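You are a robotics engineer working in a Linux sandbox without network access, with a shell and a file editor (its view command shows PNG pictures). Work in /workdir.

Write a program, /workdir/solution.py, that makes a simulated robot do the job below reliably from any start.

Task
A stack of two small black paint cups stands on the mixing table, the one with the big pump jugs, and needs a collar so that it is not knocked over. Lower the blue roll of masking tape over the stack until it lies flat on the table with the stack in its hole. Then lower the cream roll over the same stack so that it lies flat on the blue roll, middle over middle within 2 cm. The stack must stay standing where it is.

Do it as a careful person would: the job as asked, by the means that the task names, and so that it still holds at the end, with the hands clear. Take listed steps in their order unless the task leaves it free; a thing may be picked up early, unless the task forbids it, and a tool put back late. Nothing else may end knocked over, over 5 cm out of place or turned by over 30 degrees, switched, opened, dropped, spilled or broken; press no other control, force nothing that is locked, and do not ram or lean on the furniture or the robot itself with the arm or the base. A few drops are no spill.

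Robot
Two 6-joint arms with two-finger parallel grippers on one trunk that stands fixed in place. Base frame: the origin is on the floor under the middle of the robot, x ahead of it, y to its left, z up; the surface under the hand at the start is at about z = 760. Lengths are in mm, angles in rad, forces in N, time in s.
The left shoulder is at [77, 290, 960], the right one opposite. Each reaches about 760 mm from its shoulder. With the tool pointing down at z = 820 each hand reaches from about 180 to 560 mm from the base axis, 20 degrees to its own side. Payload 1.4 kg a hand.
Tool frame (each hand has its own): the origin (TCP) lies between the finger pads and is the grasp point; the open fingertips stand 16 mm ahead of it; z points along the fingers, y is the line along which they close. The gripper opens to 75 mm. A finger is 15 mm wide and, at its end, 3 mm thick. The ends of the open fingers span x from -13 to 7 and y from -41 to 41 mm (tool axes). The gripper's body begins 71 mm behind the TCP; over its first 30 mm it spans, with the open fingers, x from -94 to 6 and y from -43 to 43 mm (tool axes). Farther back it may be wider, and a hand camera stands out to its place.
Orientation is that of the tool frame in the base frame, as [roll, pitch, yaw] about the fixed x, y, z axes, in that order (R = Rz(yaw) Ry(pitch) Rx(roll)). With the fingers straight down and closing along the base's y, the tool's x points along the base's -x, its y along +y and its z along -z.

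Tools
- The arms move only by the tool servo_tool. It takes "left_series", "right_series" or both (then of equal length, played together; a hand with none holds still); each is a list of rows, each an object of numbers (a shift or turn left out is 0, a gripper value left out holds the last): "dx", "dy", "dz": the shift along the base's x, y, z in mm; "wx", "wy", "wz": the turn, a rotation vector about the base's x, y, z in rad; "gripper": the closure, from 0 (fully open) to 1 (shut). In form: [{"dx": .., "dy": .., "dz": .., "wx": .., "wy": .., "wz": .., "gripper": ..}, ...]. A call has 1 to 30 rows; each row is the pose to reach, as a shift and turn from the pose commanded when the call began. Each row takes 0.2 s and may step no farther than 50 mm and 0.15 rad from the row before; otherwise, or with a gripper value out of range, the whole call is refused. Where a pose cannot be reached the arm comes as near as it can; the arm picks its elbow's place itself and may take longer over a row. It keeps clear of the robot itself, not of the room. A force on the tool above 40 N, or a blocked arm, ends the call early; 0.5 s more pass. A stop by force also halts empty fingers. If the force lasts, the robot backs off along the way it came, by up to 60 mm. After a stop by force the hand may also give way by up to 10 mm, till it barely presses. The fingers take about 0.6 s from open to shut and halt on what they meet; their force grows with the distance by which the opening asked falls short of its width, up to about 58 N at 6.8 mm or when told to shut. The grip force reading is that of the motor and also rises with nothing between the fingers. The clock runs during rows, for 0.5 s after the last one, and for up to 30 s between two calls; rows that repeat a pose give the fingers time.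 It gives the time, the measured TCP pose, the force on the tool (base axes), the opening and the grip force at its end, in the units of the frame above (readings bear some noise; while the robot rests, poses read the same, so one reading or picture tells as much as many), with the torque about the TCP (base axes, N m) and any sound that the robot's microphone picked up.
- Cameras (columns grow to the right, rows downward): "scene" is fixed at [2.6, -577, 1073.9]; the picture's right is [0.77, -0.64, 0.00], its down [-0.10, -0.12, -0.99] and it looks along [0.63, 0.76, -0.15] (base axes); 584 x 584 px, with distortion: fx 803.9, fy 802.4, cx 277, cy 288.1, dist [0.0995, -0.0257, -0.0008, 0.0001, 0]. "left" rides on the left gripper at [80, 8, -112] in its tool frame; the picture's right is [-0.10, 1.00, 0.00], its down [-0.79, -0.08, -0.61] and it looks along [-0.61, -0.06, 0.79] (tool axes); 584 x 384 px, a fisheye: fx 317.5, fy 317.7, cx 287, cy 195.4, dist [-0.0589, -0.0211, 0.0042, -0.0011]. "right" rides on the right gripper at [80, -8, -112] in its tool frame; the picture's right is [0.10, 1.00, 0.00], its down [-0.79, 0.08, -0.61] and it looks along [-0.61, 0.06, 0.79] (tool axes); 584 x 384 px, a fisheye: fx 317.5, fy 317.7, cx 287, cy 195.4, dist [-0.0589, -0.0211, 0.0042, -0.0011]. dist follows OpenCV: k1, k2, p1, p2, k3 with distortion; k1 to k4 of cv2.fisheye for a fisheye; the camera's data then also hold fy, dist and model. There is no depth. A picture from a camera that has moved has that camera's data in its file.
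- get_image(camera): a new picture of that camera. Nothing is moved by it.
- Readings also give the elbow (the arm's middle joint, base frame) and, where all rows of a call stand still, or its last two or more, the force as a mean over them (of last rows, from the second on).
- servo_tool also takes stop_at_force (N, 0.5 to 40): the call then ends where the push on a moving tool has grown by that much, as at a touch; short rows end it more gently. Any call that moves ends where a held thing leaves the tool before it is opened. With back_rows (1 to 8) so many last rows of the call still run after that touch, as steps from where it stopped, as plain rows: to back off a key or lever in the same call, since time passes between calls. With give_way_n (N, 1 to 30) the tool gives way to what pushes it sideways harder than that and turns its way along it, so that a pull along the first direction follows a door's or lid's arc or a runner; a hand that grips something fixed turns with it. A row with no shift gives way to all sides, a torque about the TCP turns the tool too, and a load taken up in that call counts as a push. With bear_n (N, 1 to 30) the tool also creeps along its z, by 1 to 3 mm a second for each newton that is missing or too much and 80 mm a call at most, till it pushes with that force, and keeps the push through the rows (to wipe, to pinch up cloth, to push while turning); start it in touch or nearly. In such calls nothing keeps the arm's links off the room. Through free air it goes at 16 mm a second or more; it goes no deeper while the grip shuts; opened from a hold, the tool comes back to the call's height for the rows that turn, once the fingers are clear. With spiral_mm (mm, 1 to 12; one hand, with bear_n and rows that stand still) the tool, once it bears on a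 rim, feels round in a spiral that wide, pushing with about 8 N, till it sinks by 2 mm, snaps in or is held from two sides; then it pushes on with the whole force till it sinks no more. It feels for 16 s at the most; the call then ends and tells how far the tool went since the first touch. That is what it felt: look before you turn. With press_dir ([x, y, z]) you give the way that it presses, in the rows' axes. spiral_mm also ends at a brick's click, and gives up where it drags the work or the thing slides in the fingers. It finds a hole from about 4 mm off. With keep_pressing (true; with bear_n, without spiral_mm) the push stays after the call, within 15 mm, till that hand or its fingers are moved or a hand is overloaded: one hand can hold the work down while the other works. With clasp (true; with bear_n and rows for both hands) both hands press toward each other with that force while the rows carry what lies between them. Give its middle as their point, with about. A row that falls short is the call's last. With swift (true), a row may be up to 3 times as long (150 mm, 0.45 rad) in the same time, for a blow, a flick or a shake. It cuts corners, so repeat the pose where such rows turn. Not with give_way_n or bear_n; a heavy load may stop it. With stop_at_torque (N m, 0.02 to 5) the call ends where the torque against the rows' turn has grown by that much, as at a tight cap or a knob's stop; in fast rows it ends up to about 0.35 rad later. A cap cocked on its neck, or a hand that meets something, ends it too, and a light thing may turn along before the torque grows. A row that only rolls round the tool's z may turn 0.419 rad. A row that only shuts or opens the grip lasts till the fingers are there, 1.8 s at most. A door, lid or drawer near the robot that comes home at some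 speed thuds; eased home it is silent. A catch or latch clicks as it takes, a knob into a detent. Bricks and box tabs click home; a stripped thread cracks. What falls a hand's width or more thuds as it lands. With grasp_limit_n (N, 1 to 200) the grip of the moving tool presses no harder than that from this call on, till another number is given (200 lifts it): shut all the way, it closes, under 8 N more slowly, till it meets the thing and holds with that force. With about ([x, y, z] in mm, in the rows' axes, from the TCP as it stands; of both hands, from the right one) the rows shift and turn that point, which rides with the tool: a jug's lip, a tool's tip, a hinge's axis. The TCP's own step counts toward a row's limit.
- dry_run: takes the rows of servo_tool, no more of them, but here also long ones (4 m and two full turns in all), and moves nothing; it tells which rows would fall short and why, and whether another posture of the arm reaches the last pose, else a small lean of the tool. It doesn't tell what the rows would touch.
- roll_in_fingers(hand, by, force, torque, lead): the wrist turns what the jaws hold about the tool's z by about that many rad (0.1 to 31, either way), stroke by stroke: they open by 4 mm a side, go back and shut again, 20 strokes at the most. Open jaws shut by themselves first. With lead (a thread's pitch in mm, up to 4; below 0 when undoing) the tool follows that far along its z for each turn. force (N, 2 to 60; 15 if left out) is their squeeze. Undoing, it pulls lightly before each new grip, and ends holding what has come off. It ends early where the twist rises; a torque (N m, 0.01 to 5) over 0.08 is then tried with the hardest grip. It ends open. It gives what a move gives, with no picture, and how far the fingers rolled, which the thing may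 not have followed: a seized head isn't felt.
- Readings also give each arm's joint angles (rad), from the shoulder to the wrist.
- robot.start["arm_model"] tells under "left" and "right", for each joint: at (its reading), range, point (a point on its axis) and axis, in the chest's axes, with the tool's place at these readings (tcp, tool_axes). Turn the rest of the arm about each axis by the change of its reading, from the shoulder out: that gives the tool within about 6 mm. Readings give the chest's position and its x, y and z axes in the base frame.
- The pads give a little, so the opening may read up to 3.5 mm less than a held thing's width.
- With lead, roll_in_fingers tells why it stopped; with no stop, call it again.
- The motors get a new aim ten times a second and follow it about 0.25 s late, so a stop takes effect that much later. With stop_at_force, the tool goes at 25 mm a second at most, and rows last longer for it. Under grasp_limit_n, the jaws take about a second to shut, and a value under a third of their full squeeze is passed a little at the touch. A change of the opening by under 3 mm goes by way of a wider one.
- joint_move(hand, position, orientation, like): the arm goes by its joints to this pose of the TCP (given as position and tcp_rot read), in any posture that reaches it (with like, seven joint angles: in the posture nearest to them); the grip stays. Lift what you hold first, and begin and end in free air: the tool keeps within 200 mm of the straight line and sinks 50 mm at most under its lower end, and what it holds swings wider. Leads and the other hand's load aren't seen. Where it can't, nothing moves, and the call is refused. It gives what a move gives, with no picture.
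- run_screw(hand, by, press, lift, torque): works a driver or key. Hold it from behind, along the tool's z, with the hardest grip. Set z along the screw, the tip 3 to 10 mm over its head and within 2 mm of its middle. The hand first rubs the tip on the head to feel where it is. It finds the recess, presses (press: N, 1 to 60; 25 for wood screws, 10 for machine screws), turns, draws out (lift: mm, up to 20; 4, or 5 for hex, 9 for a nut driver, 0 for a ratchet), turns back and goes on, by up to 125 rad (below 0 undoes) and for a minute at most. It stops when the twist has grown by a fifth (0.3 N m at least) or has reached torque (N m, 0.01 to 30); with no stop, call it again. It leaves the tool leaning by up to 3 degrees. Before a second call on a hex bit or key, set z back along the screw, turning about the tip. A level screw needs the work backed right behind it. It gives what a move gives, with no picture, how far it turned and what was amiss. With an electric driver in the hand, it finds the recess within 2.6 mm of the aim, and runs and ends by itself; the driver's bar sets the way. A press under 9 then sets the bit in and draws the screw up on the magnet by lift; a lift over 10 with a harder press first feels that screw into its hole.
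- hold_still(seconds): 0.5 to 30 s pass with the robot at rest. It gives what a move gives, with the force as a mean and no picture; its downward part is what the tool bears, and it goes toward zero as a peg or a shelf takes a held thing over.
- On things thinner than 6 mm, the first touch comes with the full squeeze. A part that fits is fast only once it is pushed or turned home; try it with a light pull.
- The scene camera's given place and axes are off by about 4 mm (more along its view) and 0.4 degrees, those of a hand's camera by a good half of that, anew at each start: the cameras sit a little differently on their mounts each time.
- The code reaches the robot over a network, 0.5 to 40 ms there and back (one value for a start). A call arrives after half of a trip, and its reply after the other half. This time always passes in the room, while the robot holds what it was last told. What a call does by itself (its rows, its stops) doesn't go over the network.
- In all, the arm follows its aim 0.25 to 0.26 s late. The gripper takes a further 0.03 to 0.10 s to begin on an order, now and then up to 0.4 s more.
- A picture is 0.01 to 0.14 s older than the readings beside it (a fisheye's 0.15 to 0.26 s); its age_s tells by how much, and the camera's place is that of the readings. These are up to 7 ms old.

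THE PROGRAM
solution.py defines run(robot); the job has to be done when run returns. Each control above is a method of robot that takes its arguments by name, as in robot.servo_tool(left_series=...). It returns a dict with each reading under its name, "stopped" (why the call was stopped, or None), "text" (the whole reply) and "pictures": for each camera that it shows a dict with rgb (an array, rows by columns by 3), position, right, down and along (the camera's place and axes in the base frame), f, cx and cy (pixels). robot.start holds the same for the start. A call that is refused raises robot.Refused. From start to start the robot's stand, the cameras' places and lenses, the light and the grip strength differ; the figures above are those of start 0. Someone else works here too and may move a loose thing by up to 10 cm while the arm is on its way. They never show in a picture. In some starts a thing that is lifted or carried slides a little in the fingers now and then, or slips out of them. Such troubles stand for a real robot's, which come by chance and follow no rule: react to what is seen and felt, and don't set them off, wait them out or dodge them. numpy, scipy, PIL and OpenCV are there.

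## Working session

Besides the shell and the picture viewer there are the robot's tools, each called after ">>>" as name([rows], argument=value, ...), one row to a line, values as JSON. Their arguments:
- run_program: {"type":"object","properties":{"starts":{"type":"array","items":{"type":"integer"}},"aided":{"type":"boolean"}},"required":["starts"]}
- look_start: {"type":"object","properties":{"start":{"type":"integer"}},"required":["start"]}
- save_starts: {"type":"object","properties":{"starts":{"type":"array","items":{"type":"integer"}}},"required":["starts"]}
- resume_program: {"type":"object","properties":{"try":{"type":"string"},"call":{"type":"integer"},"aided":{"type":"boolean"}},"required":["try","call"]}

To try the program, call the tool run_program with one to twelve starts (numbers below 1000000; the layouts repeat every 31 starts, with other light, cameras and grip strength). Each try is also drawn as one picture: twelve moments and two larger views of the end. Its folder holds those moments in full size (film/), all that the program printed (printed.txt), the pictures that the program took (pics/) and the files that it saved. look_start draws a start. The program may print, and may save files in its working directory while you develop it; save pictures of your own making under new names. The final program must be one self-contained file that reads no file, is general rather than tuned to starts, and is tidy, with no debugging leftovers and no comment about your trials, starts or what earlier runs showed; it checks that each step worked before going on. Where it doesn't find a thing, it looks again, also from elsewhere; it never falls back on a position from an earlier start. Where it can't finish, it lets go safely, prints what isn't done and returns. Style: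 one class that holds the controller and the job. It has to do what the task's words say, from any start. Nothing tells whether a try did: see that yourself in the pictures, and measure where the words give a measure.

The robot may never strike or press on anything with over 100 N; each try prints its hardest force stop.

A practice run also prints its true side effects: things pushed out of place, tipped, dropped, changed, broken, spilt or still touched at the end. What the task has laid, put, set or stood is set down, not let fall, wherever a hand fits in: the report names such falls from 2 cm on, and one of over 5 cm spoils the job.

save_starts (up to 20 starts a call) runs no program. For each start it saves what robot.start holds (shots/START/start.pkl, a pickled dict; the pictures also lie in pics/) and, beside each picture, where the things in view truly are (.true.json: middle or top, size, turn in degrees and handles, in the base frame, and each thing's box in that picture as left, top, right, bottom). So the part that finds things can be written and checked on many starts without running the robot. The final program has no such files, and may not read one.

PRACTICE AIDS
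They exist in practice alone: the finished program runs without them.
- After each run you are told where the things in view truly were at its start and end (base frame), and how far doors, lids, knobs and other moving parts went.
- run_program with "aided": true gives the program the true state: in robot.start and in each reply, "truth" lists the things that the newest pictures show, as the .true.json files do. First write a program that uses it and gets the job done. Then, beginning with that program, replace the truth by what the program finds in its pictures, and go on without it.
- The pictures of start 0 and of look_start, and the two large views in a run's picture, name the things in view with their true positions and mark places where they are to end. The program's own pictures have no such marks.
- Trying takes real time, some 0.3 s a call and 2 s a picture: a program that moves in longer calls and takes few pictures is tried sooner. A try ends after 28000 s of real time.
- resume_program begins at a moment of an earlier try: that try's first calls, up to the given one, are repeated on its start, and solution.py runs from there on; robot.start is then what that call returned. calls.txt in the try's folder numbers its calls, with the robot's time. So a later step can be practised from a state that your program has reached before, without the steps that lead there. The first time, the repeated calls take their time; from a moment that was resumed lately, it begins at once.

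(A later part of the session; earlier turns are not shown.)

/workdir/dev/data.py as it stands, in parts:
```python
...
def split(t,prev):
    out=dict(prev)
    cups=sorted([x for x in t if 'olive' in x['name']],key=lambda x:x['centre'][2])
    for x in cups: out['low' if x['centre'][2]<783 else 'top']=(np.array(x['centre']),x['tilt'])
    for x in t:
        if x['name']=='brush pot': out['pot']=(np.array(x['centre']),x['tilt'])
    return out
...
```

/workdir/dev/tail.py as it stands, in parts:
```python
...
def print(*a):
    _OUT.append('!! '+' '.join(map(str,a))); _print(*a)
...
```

>>> run_program(starts=[113377,224488,335599,446610,557721,668832,779943,881054,992165,103276,214387,325498])

```text
start 113377: the program ran to its end; ended at 144 s after 106 calls; force stops 0; side effects: none; picture: runs/037_start113377/film.png
truly, at the start (base frame, mm): masking tape middle [540.0, -60.0, 788.0], turned -90.0 degrees; mixing table top [615.0, -581.0, 760.0], turned -90.0 degrees; masking tape middle [570.0, 60.0, 788.0], turned -90.0 degrees; cup lid middle [390.0, -150.0, 809.0], turned -90.0 degrees; small cup of olive paint middle [390.0, -150.0, 796.0], turned -90.0 degrees; cup lid middle [390.0, -150.0, 784.0], turned -90.0 degrees; small cup of olive paint middle [390.0, -150.0, 771.0], turned -90.0 degrees; wide brush middle [533.0, -214.0, 873.0], turned -2.0 degrees; round brush middle [583.0, -187.0, 872.0], turned -122.0 degrees; flat brush middle [581.0, -244.0, 872.0], turned 119.0 degrees; small canvas middle [570.0, 0.0, 768.0], turned 0.0 degrees; brush pot middle [565.0, -215.0, 815.0], turned -90.0 degrees; stir stick middle [485.0, -440.0, 761.0], turned -88.0 degrees; mixing cup of coral paint middle [550.0, -410.0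, 775.0], turned 67.0 degrees; mixing cup of blue paint middle [610.0, -330.0, 775.0], turned -12.0 degrees; portion cup middle [710.0, 70.0, 775.0], turned 139.0 degrees
truly, at the end (base frame, mm): masking tape middle [383.0, -156.0, 772.0], turned -96.0 degrees; mixing table top [615.0, -581.0, 760.0], turned -90.0 degrees; masking tape middle [386.0, -153.0, 797.0], turned -120.0 degrees; cup lid middle [390.0, -150.0, 809.0], turned -90.0 degrees; small cup of olive paint middle [390.0, -150.0, 796.0], turned -90.0 degrees; wide brush middle [533.0, -214.0, 873.0], turned -2.0 degrees; stir stick middle [485.0, -440.0, 761.0], turned -88.0 degrees; flat brush middle [581.0, -244.0, 872.0], turned 119.0 degrees; round brush middle [583.0, -187.0, 872.0], turned -122.0 degrees; mixing cup of coral paint middle [550.0, -410.0, 775.0], turned 67.0 degrees; brush pot middle [565.0, -215.0, 815.0], turned -90.0 degrees; mixing cup of blue paint middle [610.0, -330.0, 775.0], turned -12.0 degrees; mixing cup of white paint middle [545.0, -570.0, 775.0], turned 179.0 degrees; mixing cup of yellow paint middle [605.0, -490.0, 775.0], turned -26.0 degrees; cup lid middle [674.0, 428.0, 822.0], turned 4.0 degrees; cup of black paint middle [674.0, 428.0, 806.0], turned 4.0 degrees
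Done: both rolls lie flat round the stack.

start 224488: the program ran to its end; ended at 143 s after 106 calls; force stops 0; side effects: none; picture: runs/037_start224488/film.png
truly, at the start (base frame, mm): masking tape middle [540.0, -10.0, 788.0], turned -90.0 degrees; mixing table top [615.0, -531.0, 760.0], turned -90.0 degrees; masking tape middle [570.0, 110.0, 788.0], turned -90.0 degrees; cup lid middle [390.0, -100.0, 809.0], turned -90.0 degrees; small cup of olive paint middle [390.0, -100.0, 796.0], turned -90.0 degrees; cup lid middle [390.0, -100.0, 784.0], turned -90.0 degrees; small cup of olive paint middle [390.0, -100.0, 771.0], turned -90.0 degrees; wide brush middle [533.0, -164.0, 873.0], turned -2.0 degrees; round brush middle [583.0, -137.0, 872.0], turned -122.0 degrees; flat brush middle [581.0, -194.0, 872.0], turned 119.0 degrees; brush pot middle [565.0, -165.0, 815.0], turned -90.0 degrees; small canvas middle [570.0, 50.0, 768.0], turned 0.0 degrees; stir stick middle [485.0, -390.0, 761.0], turned -88.0 degrees; mixing cup of coral paint middle [550.0, -360.0, 775.0], turned 67.0 degrees; mixing cup of blue paint middle [610.0, -280.0, 775.0], turned -12.0 degrees
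truly, at the end (base frame, mm): masking tape middle [387.0, -109.0, 772.0], turned -112.0 degrees; mixing table top [615.0, -531.0, 760.0], turned -90.0 degrees; masking tape middle [390.0, -108.0, 797.0], turned -128.0 degrees; cup lid middle [390.0, -100.0, 809.0], turned -90.0 degrees; stir stick middle [485.0, -390.0, 761.0], turned -88.0 degrees; small cup of olive paint middle [390.0, -100.0, 796.0], turned -90.0 degrees; wide brush middle [533.0, -164.0, 873.0], turned -2.0 degrees; flat brush middle [581.0, -194.0, 872.0], turned 119.0 degrees; mixing cup of coral paint middle [550.0, -360.0, 775.0], turned 67.0 degrees; round brush middle [583.0, -137.0, 872.0], turned -122.0 degrees; brush pot middle [565.0, -165.0, 815.0], turned -90.0 degrees; mixing cup of white paint middle [545.0, -520.0, 775.0], turned 179.0 degrees; mixing cup of blue paint middle [610.0, -280.0, 775.0], turned -12.0 degrees; mixing cup of yellow paint middle [605.0, -440.0, 775.0], turned -26.0 degrees; water cup middle [550.0, -625.0, 803.0], turned -90.0 degrees; cup lid middle [674.0, 478.0, 822.0], turned 4.0 degrees
Done: both rolls lie flat round the stack.

start 335599: the program ran to its end; ended at 149 s after 104 calls; force stops 0; side effects: none; picture: runs/037_start335599/film.png
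truly, at the start (base frame, mm): masking tape middle [540.0, -10.0, 788.0], turned -90.0 degrees; mixing table top [615.0, -531.0, 760.0], turned -90.0 degrees; masking tape middle [570.0, 110.0, 788.0], turned -90.0 degrees; cup lid middle [390.0, -100.0, 809.0], turned -90.0 degrees; small cup of olive paint middle [390.0, -100.0, 796.0], turned -90.0 degrees; cup lid middle [390.0, -100.0, 784.0], turned -90.0 degrees; small cup of olive paint middle [390.0, -100.0, 771.0], turned -90.0 degrees; wide brush middle [533.0, -164.0, 873.0], turned -2.0 degrees; round brush middle [583.0, -137.0, 872.0], turned -122.0 degrees; flat brush middle [581.0, -194.0, 872.0], turned 119.0 degrees; brush pot middle [565.0, -165.0, 815.0], turned -90.0 degrees; small canvas middle [570.0, 50.0, 768.0], turned 0.0 degrees; stir stick middle [485.0, -390.0, 761.0], turned -88.0 degrees; mixing cup of coral paint middle [550.0, -360.0, 775.0], turned 67.0 degrees; mixing cup of blue paint middle [610.0, -280.0, 775.0], turned -12.0 degrees; portion cup middle [710.0, 120.0, 775.0], turned 139.0 degrees
truly, at the end (base frame, mm): masking tape middle [384.0, -106.0, 772.0], turned -103.0 degrees; mixing table top [615.0, -531.0, 760.0], turned -90.0 degrees; masking tape middle [389.0, -103.0, 797.0], turned -119.0 degrees; stir stick middle [485.0, -390.0, 761.0], turned -88.0 degrees; cup lid middle [390.0, -100.0, 809.0], turned -90.0 degrees; wide brush middle [533.0, -164.0, 873.0], turned -2.0 degrees; small cup of olive paint middle [390.0, -100.0, 796.0], turned -90.0 degrees; flat brush middle [581.0, -194.0, 872.0], turned 119.0 degrees; mixing cup of coral paint middle [550.0, -360.0, 775.0], turned 67.0 degrees; round brush middle [583.0, -137.0, 872.0], turned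 -122.0 degrees; brush pot middle [565.0, -165.0, 815.0], turned -90.0 degrees; mixing cup of white paint middle [545.0, -520.0, 775.0], turned 179.0 degrees; mixing cup of blue paint middle [610.0, -280.0, 775.0], turned -12.0 degrees; mixing cup of yellow paint middle [605.0, -440.0, 775.0], turned -26.0 degrees; water cup middle [550.0, -625.0, 803.0], turned -90.0 degrees
Done: both rolls lie flat round the stack.

start 446610: the program ran to its end; ended at 132 s after 104 calls; force stops 0; side effects: none; picture: runs/037_start446610/film.png
truly, at the start (base frame, mm): masking tape middle [540.0, -10.0, 788.0], turned -90.0 degrees; mixing table top [615.0, -531.0, 760.0], turned -90.0 degrees; masking tape middle [570.0, 110.0, 788.0], turned -90.0 degrees; cup lid middle [390.0, -100.0, 809.0], turned -90.0 degrees; small cup of olive paint middle [390.0, -100.0, 796.0], turned -90.0 degrees; cup lid middle [390.0, -100.0, 784.0], turned -90.0 degrees; small cup of olive paint middle [390.0, -100.0, 771.0], turned -90.0 degrees; wide brush middle [533.0, -164.0, 873.0], turned -2.0 degrees; round brush middle [583.0, -137.0, 872.0], turned -122.0 degrees; flat brush middle [581.0, -194.0, 872.0], turned 119.0 degrees; brush pot middle [565.0, -165.0, 815.0], turned -90.0 degrees; small canvas middle [570.0, 50.0, 768.0], turned 0.0 degrees; stir stick middle [485.0, -390.0, 761.0], turned -88.0 degrees; mixing cup of coral paint middle [550.0, -360.0, 775.0], turned 67.0 degrees; mixing cup of blue paint middle [610.0, -280.0, 775.0], turned -12.0 degrees; portion cup middle [710.0, 120.0, 775.0], turned 139.0 degrees
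truly, at the end (base frame, mm): masking tape middle [385.0, -102.0, 772.0], turned -90.0 degrees; mixing table top [615.0, -531.0, 760.0], turned -90.0 degrees; masking tape middle [386.0, -100.0, 797.0], turned -123.0 degrees; stir stick middle [485.0, -390.0, 761.0], turned -88.0 degrees; cup lid middle [391.0, -100.0, 809.0], turned -90.0 degrees; wide brush middle [533.0, -164.0, 873.0], turned -2.0 degrees; small cup of olive paint middle [391.0, -100.0, 796.0], turned -90.0 degrees; flat brush middle [581.0, -194.0, 872.0], turned 119.0 degrees; mixing cup of coral paint middle [550.0, -360.0, 775.0], turned 67.0 degrees; round brush middle [583.0, -137.0, 872.0], turned -122.0 degrees; brush pot middle [565.0, -165.0, 815.0], turned -90.0 degrees; mixing cup of white paint middle [545.0, -520.0, 775.0], turned 179.0 degrees; mixing cup of blue paint middle [610.0, -280.0, 775.0], turned -12.0 degrees; mixing cup of yellow paint middle [605.0, -440.0, 775.0], turned -26.0 degrees; water cup middle [550.0, -625.0, 803.0], turned -90.0 degrees
Done: both rolls lie flat round the stack.

start 557721: the program ran to its end; ended at 156 s after 104 calls; force stops 0; side effects: none; picture: runs/037_start557721/film.png
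truly, at the start (base frame, mm): masking tape middle [590.0, -10.0, 788.0], turned -90.0 degrees; mixing table top [665.0, -531.0, 760.0], turned -90.0 degrees; masking tape middle [620.0, 110.0, 788.0], turned -90.0 degrees; cup lid middle [440.0, -100.0, 809.0], turned -90.0 degrees; small cup of olive paint middle [440.0, -100.0, 796.0], turned -90.0 degrees; cup lid middle [440.0, -100.0, 784.0], turned -90.0 degrees; small cup of olive paint middle [440.0, -100.0, 771.0], turned -90.0 degrees; wide brush middle [583.0, -164.0, 873.0], turned -2.0 degrees; round brush middle [633.0, -137.0, 872.0], turned -122.0 degrees; flat brush middle [631.0, -194.0, 872.0], turned 119.0 degrees; brush pot middle [615.0, -165.0, 815.0], turned -90.0 degrees; small canvas middle [620.0, 50.0, 768.0], turned 0.0 degrees; stir stick middle [535.0, -390.0, 761.0], turned -88.0 degrees; mixing cup of coral paint middle [600.0, -360.0, 775.0], turned 67.0 degrees; mixing cup of blue paint middle [660.0, -280.0, 775.0], turned -12.0 degrees
truly, at the end (base frame, mm): masking tape middle [435.0, -106.0, 772.0], turned -90.0 degrees; mixing table top [665.0, -531.0, 760.0], turned -90.0 degrees; masking tape middle [439.0, -106.0, 797.0], turned -100.0 degrees; cup lid middle [440.0, -100.0, 809.0], turned -90.0 degrees; small cup of olive paint middle [440.0, -100.0, 796.0], turned -90.0 degrees; stir stick middle [535.0, -390.0, 761.0], turned -88.0 degrees; wide brush middle [583.0, -164.0, 873.0], turned -2.0 degrees; mixing cup of coral paint middle [600.0, -360.0, 775.0], turned 67.0 degrees; flat brush middle [631.0, -194.0, 872.0], turned 119.0 degrees; brush pot middle [615.0, -165.0, 815.0], turned -90.0 degrees; round brush middle [633.0, -137.0, 872.0], turned -122.0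 degrees; mixing cup of white paint middle [595.0, -520.0, 775.0], turned 179.0 degrees; mixing cup of blue paint middle [660.0, -280.0, 775.0], turned -12.0 degrees; mixing cup of yellow paint middle [655.0, -440.0, 775.0], turned -26.0 degrees
Done: both rolls lie flat round the stack.

start 668832: the program ran to its end; ended at 235 s after 178 calls; force stops 0; side effects: none; picture: runs/037_start668832/film.png
truly, at the start (base frame, mm): masking tape middle [540.0, -60.0, 788.0], turned -90.0 degrees; mixing table top [615.0, -581.0, 760.0], turned -90.0 degrees; masking tape middle [570.0, 60.0, 788.0], turned -90.0 degrees; cup lid middle [390.0, -150.0, 809.0], turned -90.0 degrees; small cup of olive paint middle [390.0, -150.0, 796.0], turned -90.0 degrees; cup lid middle [390.0, -150.0, 784.0], turned -90.0 degrees; small cup of olive paint middle [390.0, -150.0, 771.0], turned -90.0 degrees; wide brush middle [533.0, -214.0, 873.0], turned -2.0 degrees; small canvas middle [570.0, 0.0, 768.0], turned 0.0 degrees; round brush middle [583.0, -187.0, 872.0], turned -122.0 degrees; flat brush middle [581.0, -244.0, 872.0], turned 119.0 degrees; brush pot middle [565.0, -215.0, 815.0], turned -90.0 degrees; stir stick middle [485.0, -440.0, 761.0], turned -88.0 degrees; portion cup middle [710.0, 70.0, 775.0], turned 139.0 degrees; mixing cup of coral paint middle [550.0, -410.0, 775.0], turned 67.0 degrees; mixing cup of blue paint middle [610.0, -330.0, 775.0], turned -12.0 degrees
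truly, at the end (base frame, mm): masking tape middle [383.0, -151.0, 772.0], turned -124.0 degrees; mixing table top [615.0, -581.0, 760.0], turned -90.0 degrees; masking tape middle [386.0, -153.0, 797.0], turned -127.0 degrees; cup lid middle [391.0, -149.0, 809.0], turned -90.0 degrees; small cup of olive paint middle [391.0, -149.0, 796.0], turned -90.0 degrees; wide brush middle [533.0, -214.0, 873.0], turned -2.0 degrees; stir stick middle [485.0, -440.0, 761.0], turned -88.0 degrees; flat brush middle [581.0, -244.0, 872.0], turned 119.0 degrees; round brush middle [583.0, -187.0, 872.0], turned -122.0 degrees; mixing cup of coral paint middle [550.0, -410.0, 775.0], turned 67.0 degrees; brush pot middle [565.0, -215.0, 815.0], turned -90.0 degrees; mixing cup of blue paint middle [610.0, -330.0, 775.0], turned -12.0 degrees; mixing cup of white paint middle [545.0, -570.0, 775.0], turned 179.0 degrees; mixing cup of yellow paint middle [605.0, -490.0, 775.0], turned -26.0 degrees; cup lid middle [674.0, 428.0, 822.0], turned 4.0 degrees; cup of black paint middle [674.0, 428.0, 806.0], turned 4.0 degrees
The blue roll slipped out of the fingers.
The cream roll slipped out of the fingers.
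Done: both rolls lie flat round the stack.

start 779943: the program ran to its end; ended at 143 s after 108 calls; force stops 0; side effects: none; picture: runs/037_start779943/film.png
truly, at the start (base frame, mm): masking tape middle [540.0, -10.0, 788.0], turned -90.0 degrees; mixing table top [615.0, -531.0, 760.0], turned -90.0 degrees; masking tape middle [570.0, 110.0, 788.0], turned -90.0 degrees; cup lid middle [390.0, -100.0, 809.0], turned -90.0 degrees; small cup of olive paint middle [390.0, -100.0, 796.0], turned -90.0 degrees; cup lid middle [390.0, -100.0, 784.0], turned -90.0 degrees; small cup of olive paint middle [390.0, -100.0, 771.0], turned -90.0 degrees; wide brush middle [533.0, -164.0, 873.0], turned -2.0 degrees; round brush middle [583.0, -137.0, 872.0], turned -122.0 degrees; flat brush middle [581.0, -194.0, 872.0], turned 119.0 degrees; brush pot middle [565.0, -165.0, 815.0], turned -90.0 degrees; small canvas middle [570.0, 50.0, 768.0], turned 0.0 degrees; stir stick middle [485.0, -390.0, 761.0], turned -88.0 degrees; mixing cup of blue paint middle [610.0, -280.0, 775.0], turned -12.0 degrees; mixing cup of coral paint middle [550.0, -360.0, 775.0], turned 67.0 degrees
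truly, at the end (base frame, mm): masking tape middle [384.0, -104.0, 772.0], turned -106.0 degrees; mixing table top [615.0, -531.0, 760.0], turned -90.0 degrees; masking tape middle [383.0, -104.0, 797.0], turned -125.0 degrees; stir stick middle [485.0, -390.0, 761.0], turned -88.0 degrees; cup lid middle [390.0, -100.0, 809.0], turned -90.0 degrees; small cup of olive paint middle [390.0, -100.0, 796.0], turned -90.0 degrees; wide brush middle [533.0, -164.0, 873.0], turned -2.0 degrees; mixing cup of coral paint middle [550.0, -360.0, 775.0], turned 67.0 degrees; flat brush middle [581.0, -194.0, 872.0], turned 119.0 degrees; round brush middle [583.0, -137.0, 872.0], turned -122.0 degrees; brush pot middle [565.0, -165.0, 815.0], turned -90.0 degrees; mixing cup of white paint middle [545.0, -520.0, 775.0], turned 179.0 degrees; mixing cup of blue paint middle [610.0, -280.0, 775.0], turned -12.0 degrees; mixing cup of yellow paint middle [605.0, -440.0, 775.0], turned -26.0 degrees; water cup middle [550.0, -625.0, 803.0], turned -90.0 degrees; cup lid middle [674.0, 478.0, 822.0], turned 4.0 degrees
Done: both rolls lie flat round the stack.

start 881054: the program ran to its end; ended at 161 s after 108 calls; force stops 0; side effects: none; picture: runs/037_start881054/film.png
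truly, at the start (base frame, mm): masking tape middle [590.0, -10.0, 788.0], turned -90.0 degrees; mixing table top [665.0, -531.0, 760.0], turned -90.0 degrees; masking tape middle [620.0, 110.0, 788.0], turned -90.0 degrees; cup lid middle [440.0, -100.0, 809.0], turned -90.0 degrees; small cup of olive paint middle [440.0, -100.0, 796.0], turned -90.0 degrees; cup lid middle [440.0, -100.0, 784.0], turned -90.0 degrees; small cup of olive paint middle [440.0, -100.0, 771.0], turned -90.0 degrees; wide brush middle [583.0, -164.0, 873.0], turned -2.0 degrees; flat brush middle [631.0, -194.0, 872.0], turned 119.0 degrees; round brush middle [633.0, -137.0, 872.0], turned -122.0 degrees; brush pot middle [615.0, -165.0, 815.0], turned -90.0 degrees; stir stick middle [535.0, -390.0, 761.0], turned -88.0 degrees; mixing cup of coral paint middle [600.0, -360.0, 775.0], turned 67.0 degrees; small canvas middle [620.0, 50.0, 768.0], turned 0.0 degrees; mixing cup of blue paint middle [660.0, -280.0, 775.0], turned -12.0 degrees; cup lid middle [755.0, -215.0, 791.0], turned -111.0 degrees
truly, at the end (base frame, mm): masking tape middle [435.0, -105.0, 772.0], turned -90.0 degrees; mixing table top [665.0, -531.0, 760.0], turned -90.0 degrees; masking tape middle [439.0, -104.0, 797.0], turned -91.0 degrees; cup lid middle [442.0, -99.0, 809.0], turned -90.0 degrees; small cup of olive paint middle [442.0, -99.0, 796.0], turned -90.0 degrees; stir stick middle [535.0, -390.0, 761.0], turned -88.0 degrees; wide brush middle [583.0, -164.0, 873.0], turned -2.0 degrees; mixing cup of coral paint middle [600.0, -360.0, 775.0], turned 67.0 degrees; flat brush middle [631.0, -194.0, 872.0], turned 119.0 degrees; brush pot middle [615.0, -165.0, 815.0], turned -90.0 degrees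; round brush middle [633.0, -137.0, 872.0], turned -122.0 degrees; mixing cup of white paint middle [595.0, -520.0, 775.0], turned 179.0 degrees; mixing cup of blue paint middle [660.0, -280.0, 775.0], turned -12.0 degrees; mixing cup of yellow paint middle [655.0, -440.0, 775.0], turned -26.0 degrees
Done: both rolls lie flat round the stack.

start 992165: the program ran to its end; ended at 138 s after 106 calls; force stops 0; side effects: none; picture: runs/037_start992165/film.png
truly, at the start (base frame, mm): masking tape middle [540.0, -60.0, 788.0], turned -90.0 degrees; mixing table top [615.0, -581.0, 760.0], turned -90.0 degrees; masking tape middle [570.0, 60.0, 788.0], turned -90.0 degrees; cup lid middle [390.0, -150.0, 809.0], turned -90.0 degrees; small cup of olive paint middle [390.0, -150.0, 796.0], turned -90.0 degrees; cup lid middle [390.0, -150.0, 784.0], turned -90.0 degrees; small cup of olive paint middle [390.0, -150.0, 771.0], turned -90.0 degrees; wide brush middle [533.0, -214.0, 873.0], turned -2.0 degrees; round brush middle [583.0, -187.0, 872.0], turned -122.0 degrees; flat brush middle [581.0, -244.0, 872.0], turned 119.0 degrees; brush pot middle [565.0, -215.0, 815.0], turned -90.0 degrees; small canvas middle [570.0, 0.0, 768.0], turned 0.0 degrees; stir stick middle [485.0, -440.0, 761.0], turned -88.0 degrees; mixing cup of coral paint middle [550.0, -410.0, 775.0], turned 67.0 degrees; cup lid middle [715.0, -180.0, 791.0], turned -167.0 degrees
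truly, at the end (base frame, mm): masking tape middle [385.0, -156.0, 772.0], turned -94.0 degrees; mixing table top [615.0, -581.0, 760.0], turned -90.0 degrees; masking tape middle [386.0, -155.0, 797.0], turned -115.0 degrees; cup lid middle [390.0, -150.0, 809.0], turned -90.0 degrees; small cup of olive paint middle [390.0, -150.0, 796.0], turned -90.0 degrees; wide brush middle [533.0, -214.0, 873.0], turned -2.0 degrees; stir stick middle [485.0, -440.0, 761.0], turned -88.0 degrees; flat brush middle [581.0, -244.0, 872.0], turned 119.0 degrees; round brush middle [583.0, -187.0, 872.0], turned -122.0 degrees; mixing cup of coral paint middle [550.0, -410.0, 775.0], turned 67.0 degrees; brush pot middle [565.0, -215.0, 815.0], turned -90.0 degrees; mixing cup of blue paint middle [610.0, -330.0, 775.0], turned -12.0 degrees; mixing cup of white paint middle [545.0, -570.0, 775.0], turned 179.0 degrees; mixing cup of yellow paint middle [605.0, -490.0, 775.0], turned -26.0 degrees; cup lid middle [674.0, 428.0, 822.0], turned 4.0 degrees; cup of black paint middle [674.0, 428.0, 806.0], turned 4.0 degrees
Done: both rolls lie flat round the stack.

start 103276: the program ran to its end; ended at 157 s after 106 calls; force stops 0; side effects: none; picture: runs/037_start103276/film.png
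truly, at the start (base frame, mm): masking tape middle [590.0, -10.0, 788.0], turned -90.0 degrees; mixing table top [665.0, -531.0, 760.0], turned -90.0 degrees; masking tape middle [620.0, 110.0, 788.0], turned -90.0 degrees; cup lid middle [440.0, -100.0, 809.0], turned -90.0 degrees; small cup of olive paint middle [440.0, -100.0, 796.0], turned -90.0 degrees; cup lid middle [440.0, -100.0, 784.0], turned -90.0 degrees; small cup of olive paint middle [440.0, -100.0, 771.0], turned -90.0 degrees; wide brush middle [583.0, -164.0, 873.0], turned -2.0 degrees; round brush middle [633.0, -137.0, 872.0], turned -122.0 degrees; flat brush middle [631.0, -194.0, 872.0], turned 119.0 degrees; small canvas middle [620.0, 50.0, 768.0], turned 0.0 degrees; brush pot middle [615.0, -165.0, 815.0], turned -90.0 degrees; stir stick middle [535.0, -390.0, 761.0], turned -88.0 degrees; mixing cup of coral paint middle [600.0, -360.0, 775.0], turned 67.0 degrees
truly, at the end (base frame, mm): masking tape middle [434.0, -106.0, 772.0], turned -97.0 degrees; mixing table top [665.0, -531.0, 760.0], turned -90.0 degrees; masking tape middle [437.0, -105.0, 797.0], turned -107.0 degrees; cup lid middle [440.0, -100.0, 809.0], turned -90.0 degrees; small cup of olive paint middle [440.0, -100.0, 796.0], turned -90.0 degrees; stir stick middle [535.0, -390.0, 761.0], turned -88.0 degrees; wide brush middle [583.0, -164.0, 873.0], turned -2.0 degrees; mixing cup of coral paint middle [600.0, -360.0, 775.0], turned 67.0 degrees; flat brush middle [631.0, -194.0, 872.0], turned 119.0 degrees; brush pot middle [615.0, -165.0, 815.0], turned -90.0 degrees; round brush middle [633.0, -137.0, 872.0], turned -122.0 degrees; mixing cup of white paint middle [595.0, -520.0, 775.0], turned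 179.0 degrees; mixing cup of blue paint middle [660.0, -280.0, 775.0], turned -12.0 degrees; mixing cup of yellow paint middle [655.0, -440.0, 775.0], turned -26.0 degrees
Done: both rolls lie flat round the stack.

start 214387: the program ran to its end; ended at 201 s after 155 calls; force stops 0; side effects: none; picture: runs/037_start214387/film.png
truly, at the start (base frame, mm): masking tape middle [540.0, -10.0, 788.0], turned -90.0 degrees; mixing table top [615.0, -531.0, 760.0], turned -90.0 degrees; masking tape middle [570.0, 110.0, 788.0], turned -90.0 degrees; cup lid middle [390.0, -100.0, 809.0], turned -90.0 degrees; small cup of olive paint middle [390.0, -100.0, 796.0], turned -90.0 degrees; cup lid middle [390.0, -100.0, 784.0], turned -90.0 degrees; wide brush middle [533.0, -164.0, 873.0], turned -2.0 degrees; small cup of olive paint middle [390.0, -100.0, 771.0], turned -90.0 degrees; flat brush middle [581.0, -194.0, 872.0], turned 119.0 degrees; round brush middle [583.0, -137.0, 872.0], turned -122.0 degrees; brush pot middle [565.0, -165.0, 815.0], turned -90.0 degrees; small canvas middle [570.0, 50.0, 768.0], turned 0.0 degrees; stir stick middle [485.0, -390.0, 761.0], turned -88.0 degrees; mixing cup of coral paint middle [550.0, -360.0, 775.0], turned 67.0 degrees; mixing cup of blue paint middle [610.0, -280.0, 775.0], turned -12.0 degrees; spare cup of pink paint middle [705.0, -215.0, 775.0], turned -111.0 degrees
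truly, at the end (base frame, mm): masking tape middle [385.0, -107.0, 772.0], turned -105.0 degrees; mixing table top [615.0, -531.0, 760.0], turned -90.0 degrees; masking tape middle [389.0, -105.0, 797.0], turned -126.0 degrees; stir stick middle [485.0, -390.0, 761.0], turned -88.0 degrees; cup lid middle [390.0, -100.0, 809.0], turned -90.0 degrees; wide brush middle [533.0, -164.0, 873.0], turned -2.0 degrees; small cup of olive paint middle [390.0, -100.0, 796.0], turned -90.0 degrees; flat brush middle [581.0, -194.0, 872.0], turned 119.0 degrees; mixing cup of coral paint middle [550.0, -360.0, 775.0], turned 67.0 degrees; round brush middle [583.0, -137.0, 872.0], turned -122.0 degrees; brush pot middle [565.0, -165.0, 815.0], turned -90.0 degrees; mixing cup of white paint middle [545.0, -520.0, 775.0], turned 179.0 degrees; mixing cup of blue paint middle [610.0, -280.0, 775.0], turned -12.0 degrees; mixing cup of yellow paint middle [605.0, -440.0, 775.0], turned -26.0 degrees; water cup middle [550.0, -625.0, 803.0], turned -90.0 degrees; cup lid middle [674.0, 478.0, 822.0], turned 4.0 degrees
The cream roll slipped out of the fingers.
The cream roll slipped out of the fingers.
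Done: both rolls lie flat round the stack.

start 325498: the program ran to its end; ended at 143 s after 108 calls; force stops 0; side effects: none; picture: runs/037_start325498/film.png
truly, at the start (base frame, mm): masking tape middle [540.0, -10.0, 788.0], turned -90.0 degrees; mixing table top [615.0, -531.0, 760.0], turned -90.0 degrees; masking tape middle [570.0, 110.0, 788.0], turned -90.0 degrees; cup lid middle [390.0, -100.0, 809.0], turned -90.0 degrees; small cup of olive paint middle [390.0, -100.0, 796.0], turned -90.0 degrees; cup lid middle [390.0, -100.0, 784.0], turned -90.0 degrees; small cup of olive paint middle [390.0, -100.0, 771.0], turned -90.0 degrees; wide brush middle [533.0, -164.0, 873.0], turned -2.0 degrees; round brush middle [583.0, -137.0, 872.0], turned -122.0 degrees; flat brush middle [581.0, -194.0, 872.0], turned 119.0 degrees; brush pot middle [565.0, -165.0, 815.0], turned -90.0 degrees; small canvas middle [570.0, 50.0, 768.0], turned 0.0 degrees; stir stick middle [485.0, -390.0, 761.0], turned -88.0 degrees; mixing cup of coral paint middle [550.0, -360.0, 775.0], turned 67.0 degrees; mixing cup of blue paint middle [610.0, -280.0, 775.0], turned -12.0 degrees; cup lid middle [700.0, 308.0, 791.0], turned -132.0 degrees
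truly, at the end (base frame, mm): masking tape middle [386.0, -105.0, 772.0], turned -108.0 degrees; mixing table top [615.0, -531.0, 760.0], turned -90.0 degrees; masking tape middle [387.0, -103.0, 797.0], turned -125.0 degrees; cup lid middle [390.0, -100.0, 809.0], turned -90.0 degrees; stir stick middle [485.0, -390.0, 761.0], turned -88.0 degrees; wide brush middle [533.0, -164.0, 873.0], turned -2.0 degrees; small cup of olive paint middle [390.0, -100.0, 796.0], turned -90.0 degrees; flat brush middle [581.0, -194.0, 872.0], turned 119.0 degrees; mixing cup of coral paint middle [550.0, -360.0, 775.0], turned 67.0 degrees; round brush middle [583.0, -137.0, 872.0], turned -122.0 degrees; brush pot middle [565.0, -165.0, 815.0], turned -90.0 degrees; mixing cup of white paint middle [545.0, -520.0, 775.0], turned 179.0 degrees; mixing cup of blue paint middle [610.0, -280.0, 775.0], turned -12.0 degrees; mixing cup of yellow paint middle [605.0, -440.0, 775.0], turned -26.0 degrees; water cup middle [550.0, -625.0, 803.0], turned -90.0 degrees
Done: both rolls lie flat round the stack.
```

View /workdir/runs/037_start668832/film.png

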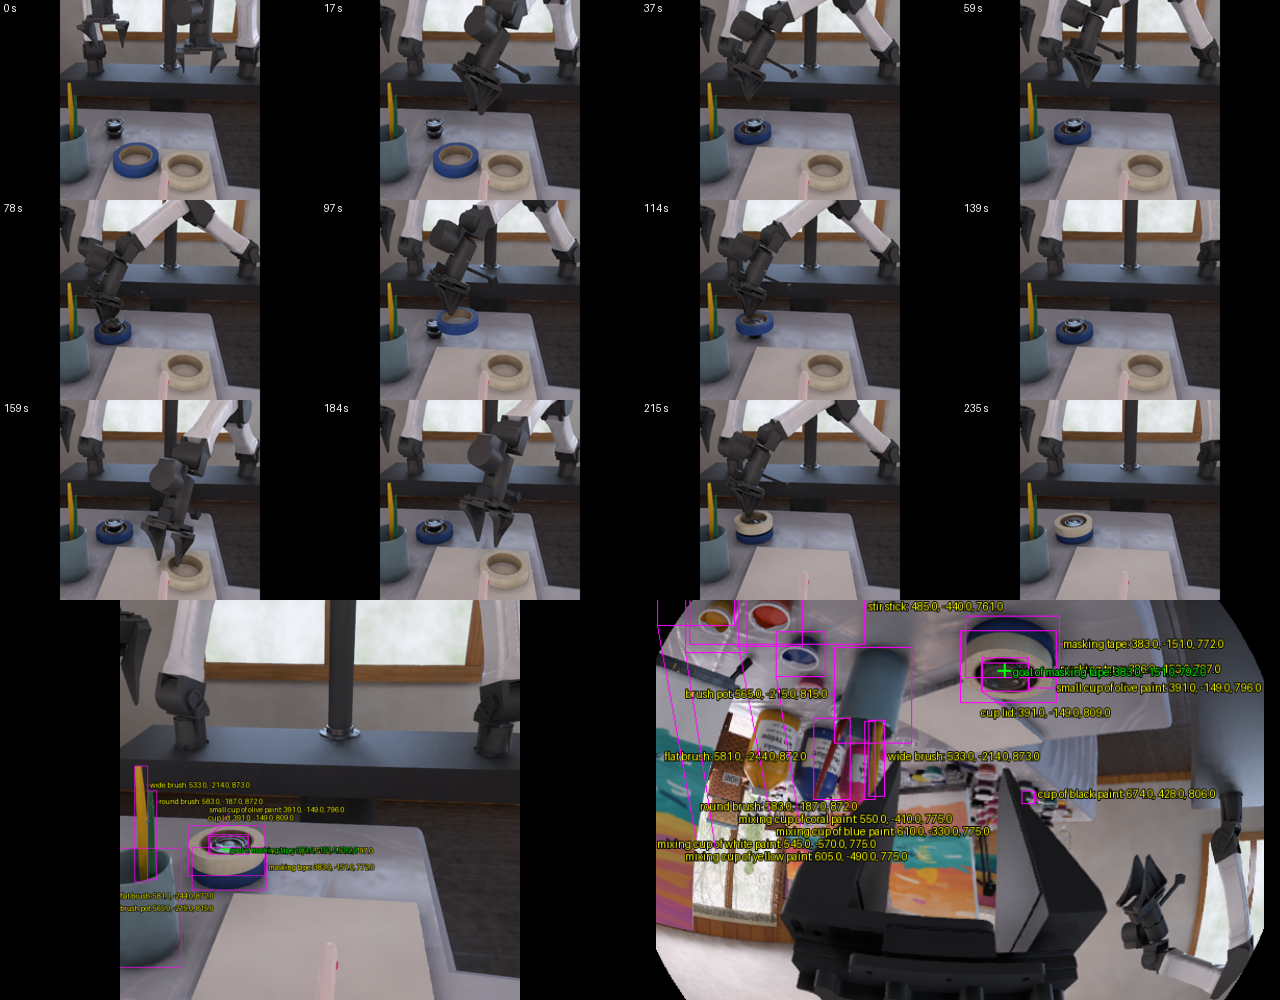

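```bash
cd /workdir && python3 dev/t32.py runs/037_start668832 runs/037_start214387; python3 - <<'E'
import glob
for run in ['runs/037_start668832','runs/037_start214387']:
    calls=[l.split() for l in open(run+'/calls.txt')]
    pics=[p for p in sorted(glob.glob(run+'/pics/*.png')) if '/000_' not in p]
    k=0; s=[]
    for c in calls:
        if c[3]=='get_image': s.append(pics[k].split('/')[-1][:5]+'@'+c[1]); k+=1
        else: s.append('m')
    print(run,' '.join(s))
E
```

```text
runs/037_start668832
   blue 15/34 | 15/34 15/30 gone@11
   blue 16/31 | 16/31 16/31 16/31 16/31 16/31 16/31 16/31 16/31 16/31 16/31 16/31 16/31 16/31 gone@38
   cream 15/31 | gone@6
   cream 16/31 | 16/31 16/31 16/31 16/31 16/30 16/30 15/30 16/30 16/30 15/30 gone@34
runs/037_start214387
   blue 15/34 | 15/34 15/34 14/33 14/33 14/33 14/33 14/32 14/32 14/33 14/33 15/33 15/32 15/33 gone@40
   cream 15/31 | gone@6
   cream 20/31 | gone@6
   cream 14/31 | 13/28 13/28 13/28 13/28 13/28 13/28 13/28 13/28 13/28 13/28 13/28 gone@34
runs/037_start668832 m 002_s@4.4 003_l@7.9 004_r@10.5 m 008_l@17.4 m 010_l@19.6 m 012_l@21.9 m 015_l@24.0 m 017_l@25.9 m m m 022_l@31.3 m 024_l@33.7 m m m 029_l@39.3 m 032_s@47.8 033_l@49.7 034_r@52.3 m 037_l@59.3 m 039_l@61.5 m 041_l@63.4 m 044_l@65.1 m 046_l@66.7 m 048_l@68.3 m 050_l@70.0 m 053_l@71.6 m 055_l@73.2 m 057_l@74.9 m 059_l@76.3 m 062_l@78.1 m 064_l@80.2 m 066_l@81.8 m 069_l@83.5 m 071_l@85.2 m 073_l@86.8 m 075_l@88.4 m 078_l@90.0 m 080_l@91.7 m m 083_l@94.4 m 086_l@97.1 m 088_l@100.0 089_r@100.5 090_s@101.5 m 092_l@104.1 m 094_l@105.9 m 097_l@107.8 m 099_l@109.8 m 101_l@111.6 m 104_l@113.5 m 106_l@115.4 m 108_l@117.4 m 110_l@119.3 m 113_l@120.9 m m m m m m m 122_l@131.4 m m 126_s@138.9 127_l@140.3 128_r@143.2 m 131_l@149.9 m 133_l@152.2 m 135_l@154.3 m 137_l@156.4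 m 140_l@159.1 m m m m m 146_l@166.3 m m 150_s@173.6 151_l@174.8 152_r@176.3 m 154_l@182.2 m 157_l@184.3 m 159_l@186.4 m 161_l@188.5 m 163_l@191.1 m m m 168_l@196.4 m 170_l@199.7 m 172_l@202.7 173_r@203.4 174_s@203.9 m 176_l@205.9 m 178_l@207.8 m 180_l@209.5 m 182_l@211.2 m 184_l@213.1 m 187_l@214.9 m 189_l@216.8 m m m m m m m 198_l@226.7 m m 201_s@234.2 202_l@234.6 203_r@235.3
runs/037_start214387 m 002_s@4.4 003_l@7.1 004_r@8.1 m 007_l@14.0 m 009_l@16.3 m 011_l@18.9 m 014_l@20.9 m 016_l@22.6 m m m 021_l@28.1 m 023_l@30.4 m 026_l@33.1 027_r@33.5 028_s@34.4 m 030_l@36.9 m 032_l@38.8 m 035_l@40.7 m 037_l@42.5 m 039_l@44.4 m 042_l@46.3 m 044_l@48.1 m 046_l@50.0 m 049_l@51.9 m 051_l@53.8 m m m m m m m 061_l@64.2 m m 065_s@71.1 066_l@73.0 067_r@73.9 m 070_l@79.7 m 072_l@82.1 m 074_l@84.4 m 077_l@86.4 m 079_l@88.2 m 081_l@89.6 m m m m m 089_l@97.5 m m 093_s@104.5 094_l@106.1 095_r@107.3 m 098_l@113.4 m 100_l@116.1 m 102_l@118.3 m 105_l@120.5 m 107_l@121.9 m 109_l@123.5 m 111_l@125.0 m m m m m m 119_l@133.2 m m 123_s@140.0 124_l@141.3 125_r@141.9 m 127_l@147.1 m 130_l@149.8 m 132_l@152.1 m 134_l@154.3 m 136_l@156.0 m m m 141_l@161.2 m 143_l@164.8 m 146_l@167.5 147_r@167.9 148_s@168.2 m 150_l@170.0 m 152_l@171.7 m 154_l@173.3 m 156_l@175.2 m 159_l@177.1 m 161_l@178.9 m 163_l@180.6 m 165_l@182.1 m m m m m m m 174_l@191.8 m m 178_s@199.0 179_l@200.2 180_r@201.4
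```

```bash
cd /workdir && md5sum solution.py runs/03[67]_start*/solution.py | awk '{print $1}' | sort | uniq -c; cat runs/03[67]_start*/printed.txt | grep -o "slipped" | wc -l; grep -l slipped runs/03[67]_start*/printed.txt | wc -l; grep -l "^Done" runs/03[67]_start*/printed.txt | wc -l; grep -nE "^(import|from) " solution.py
```

```text
     25 d00e3368e84503247c2d48bff20bda30
15
8
24
12:import itertools
13:from functools import partial
14:from types import SimpleNamespace
16:import cv2
17:import numpy as np
18:from numpy.linalg import inv, norm
19:from scipy.spatial.transform import Rotation
```

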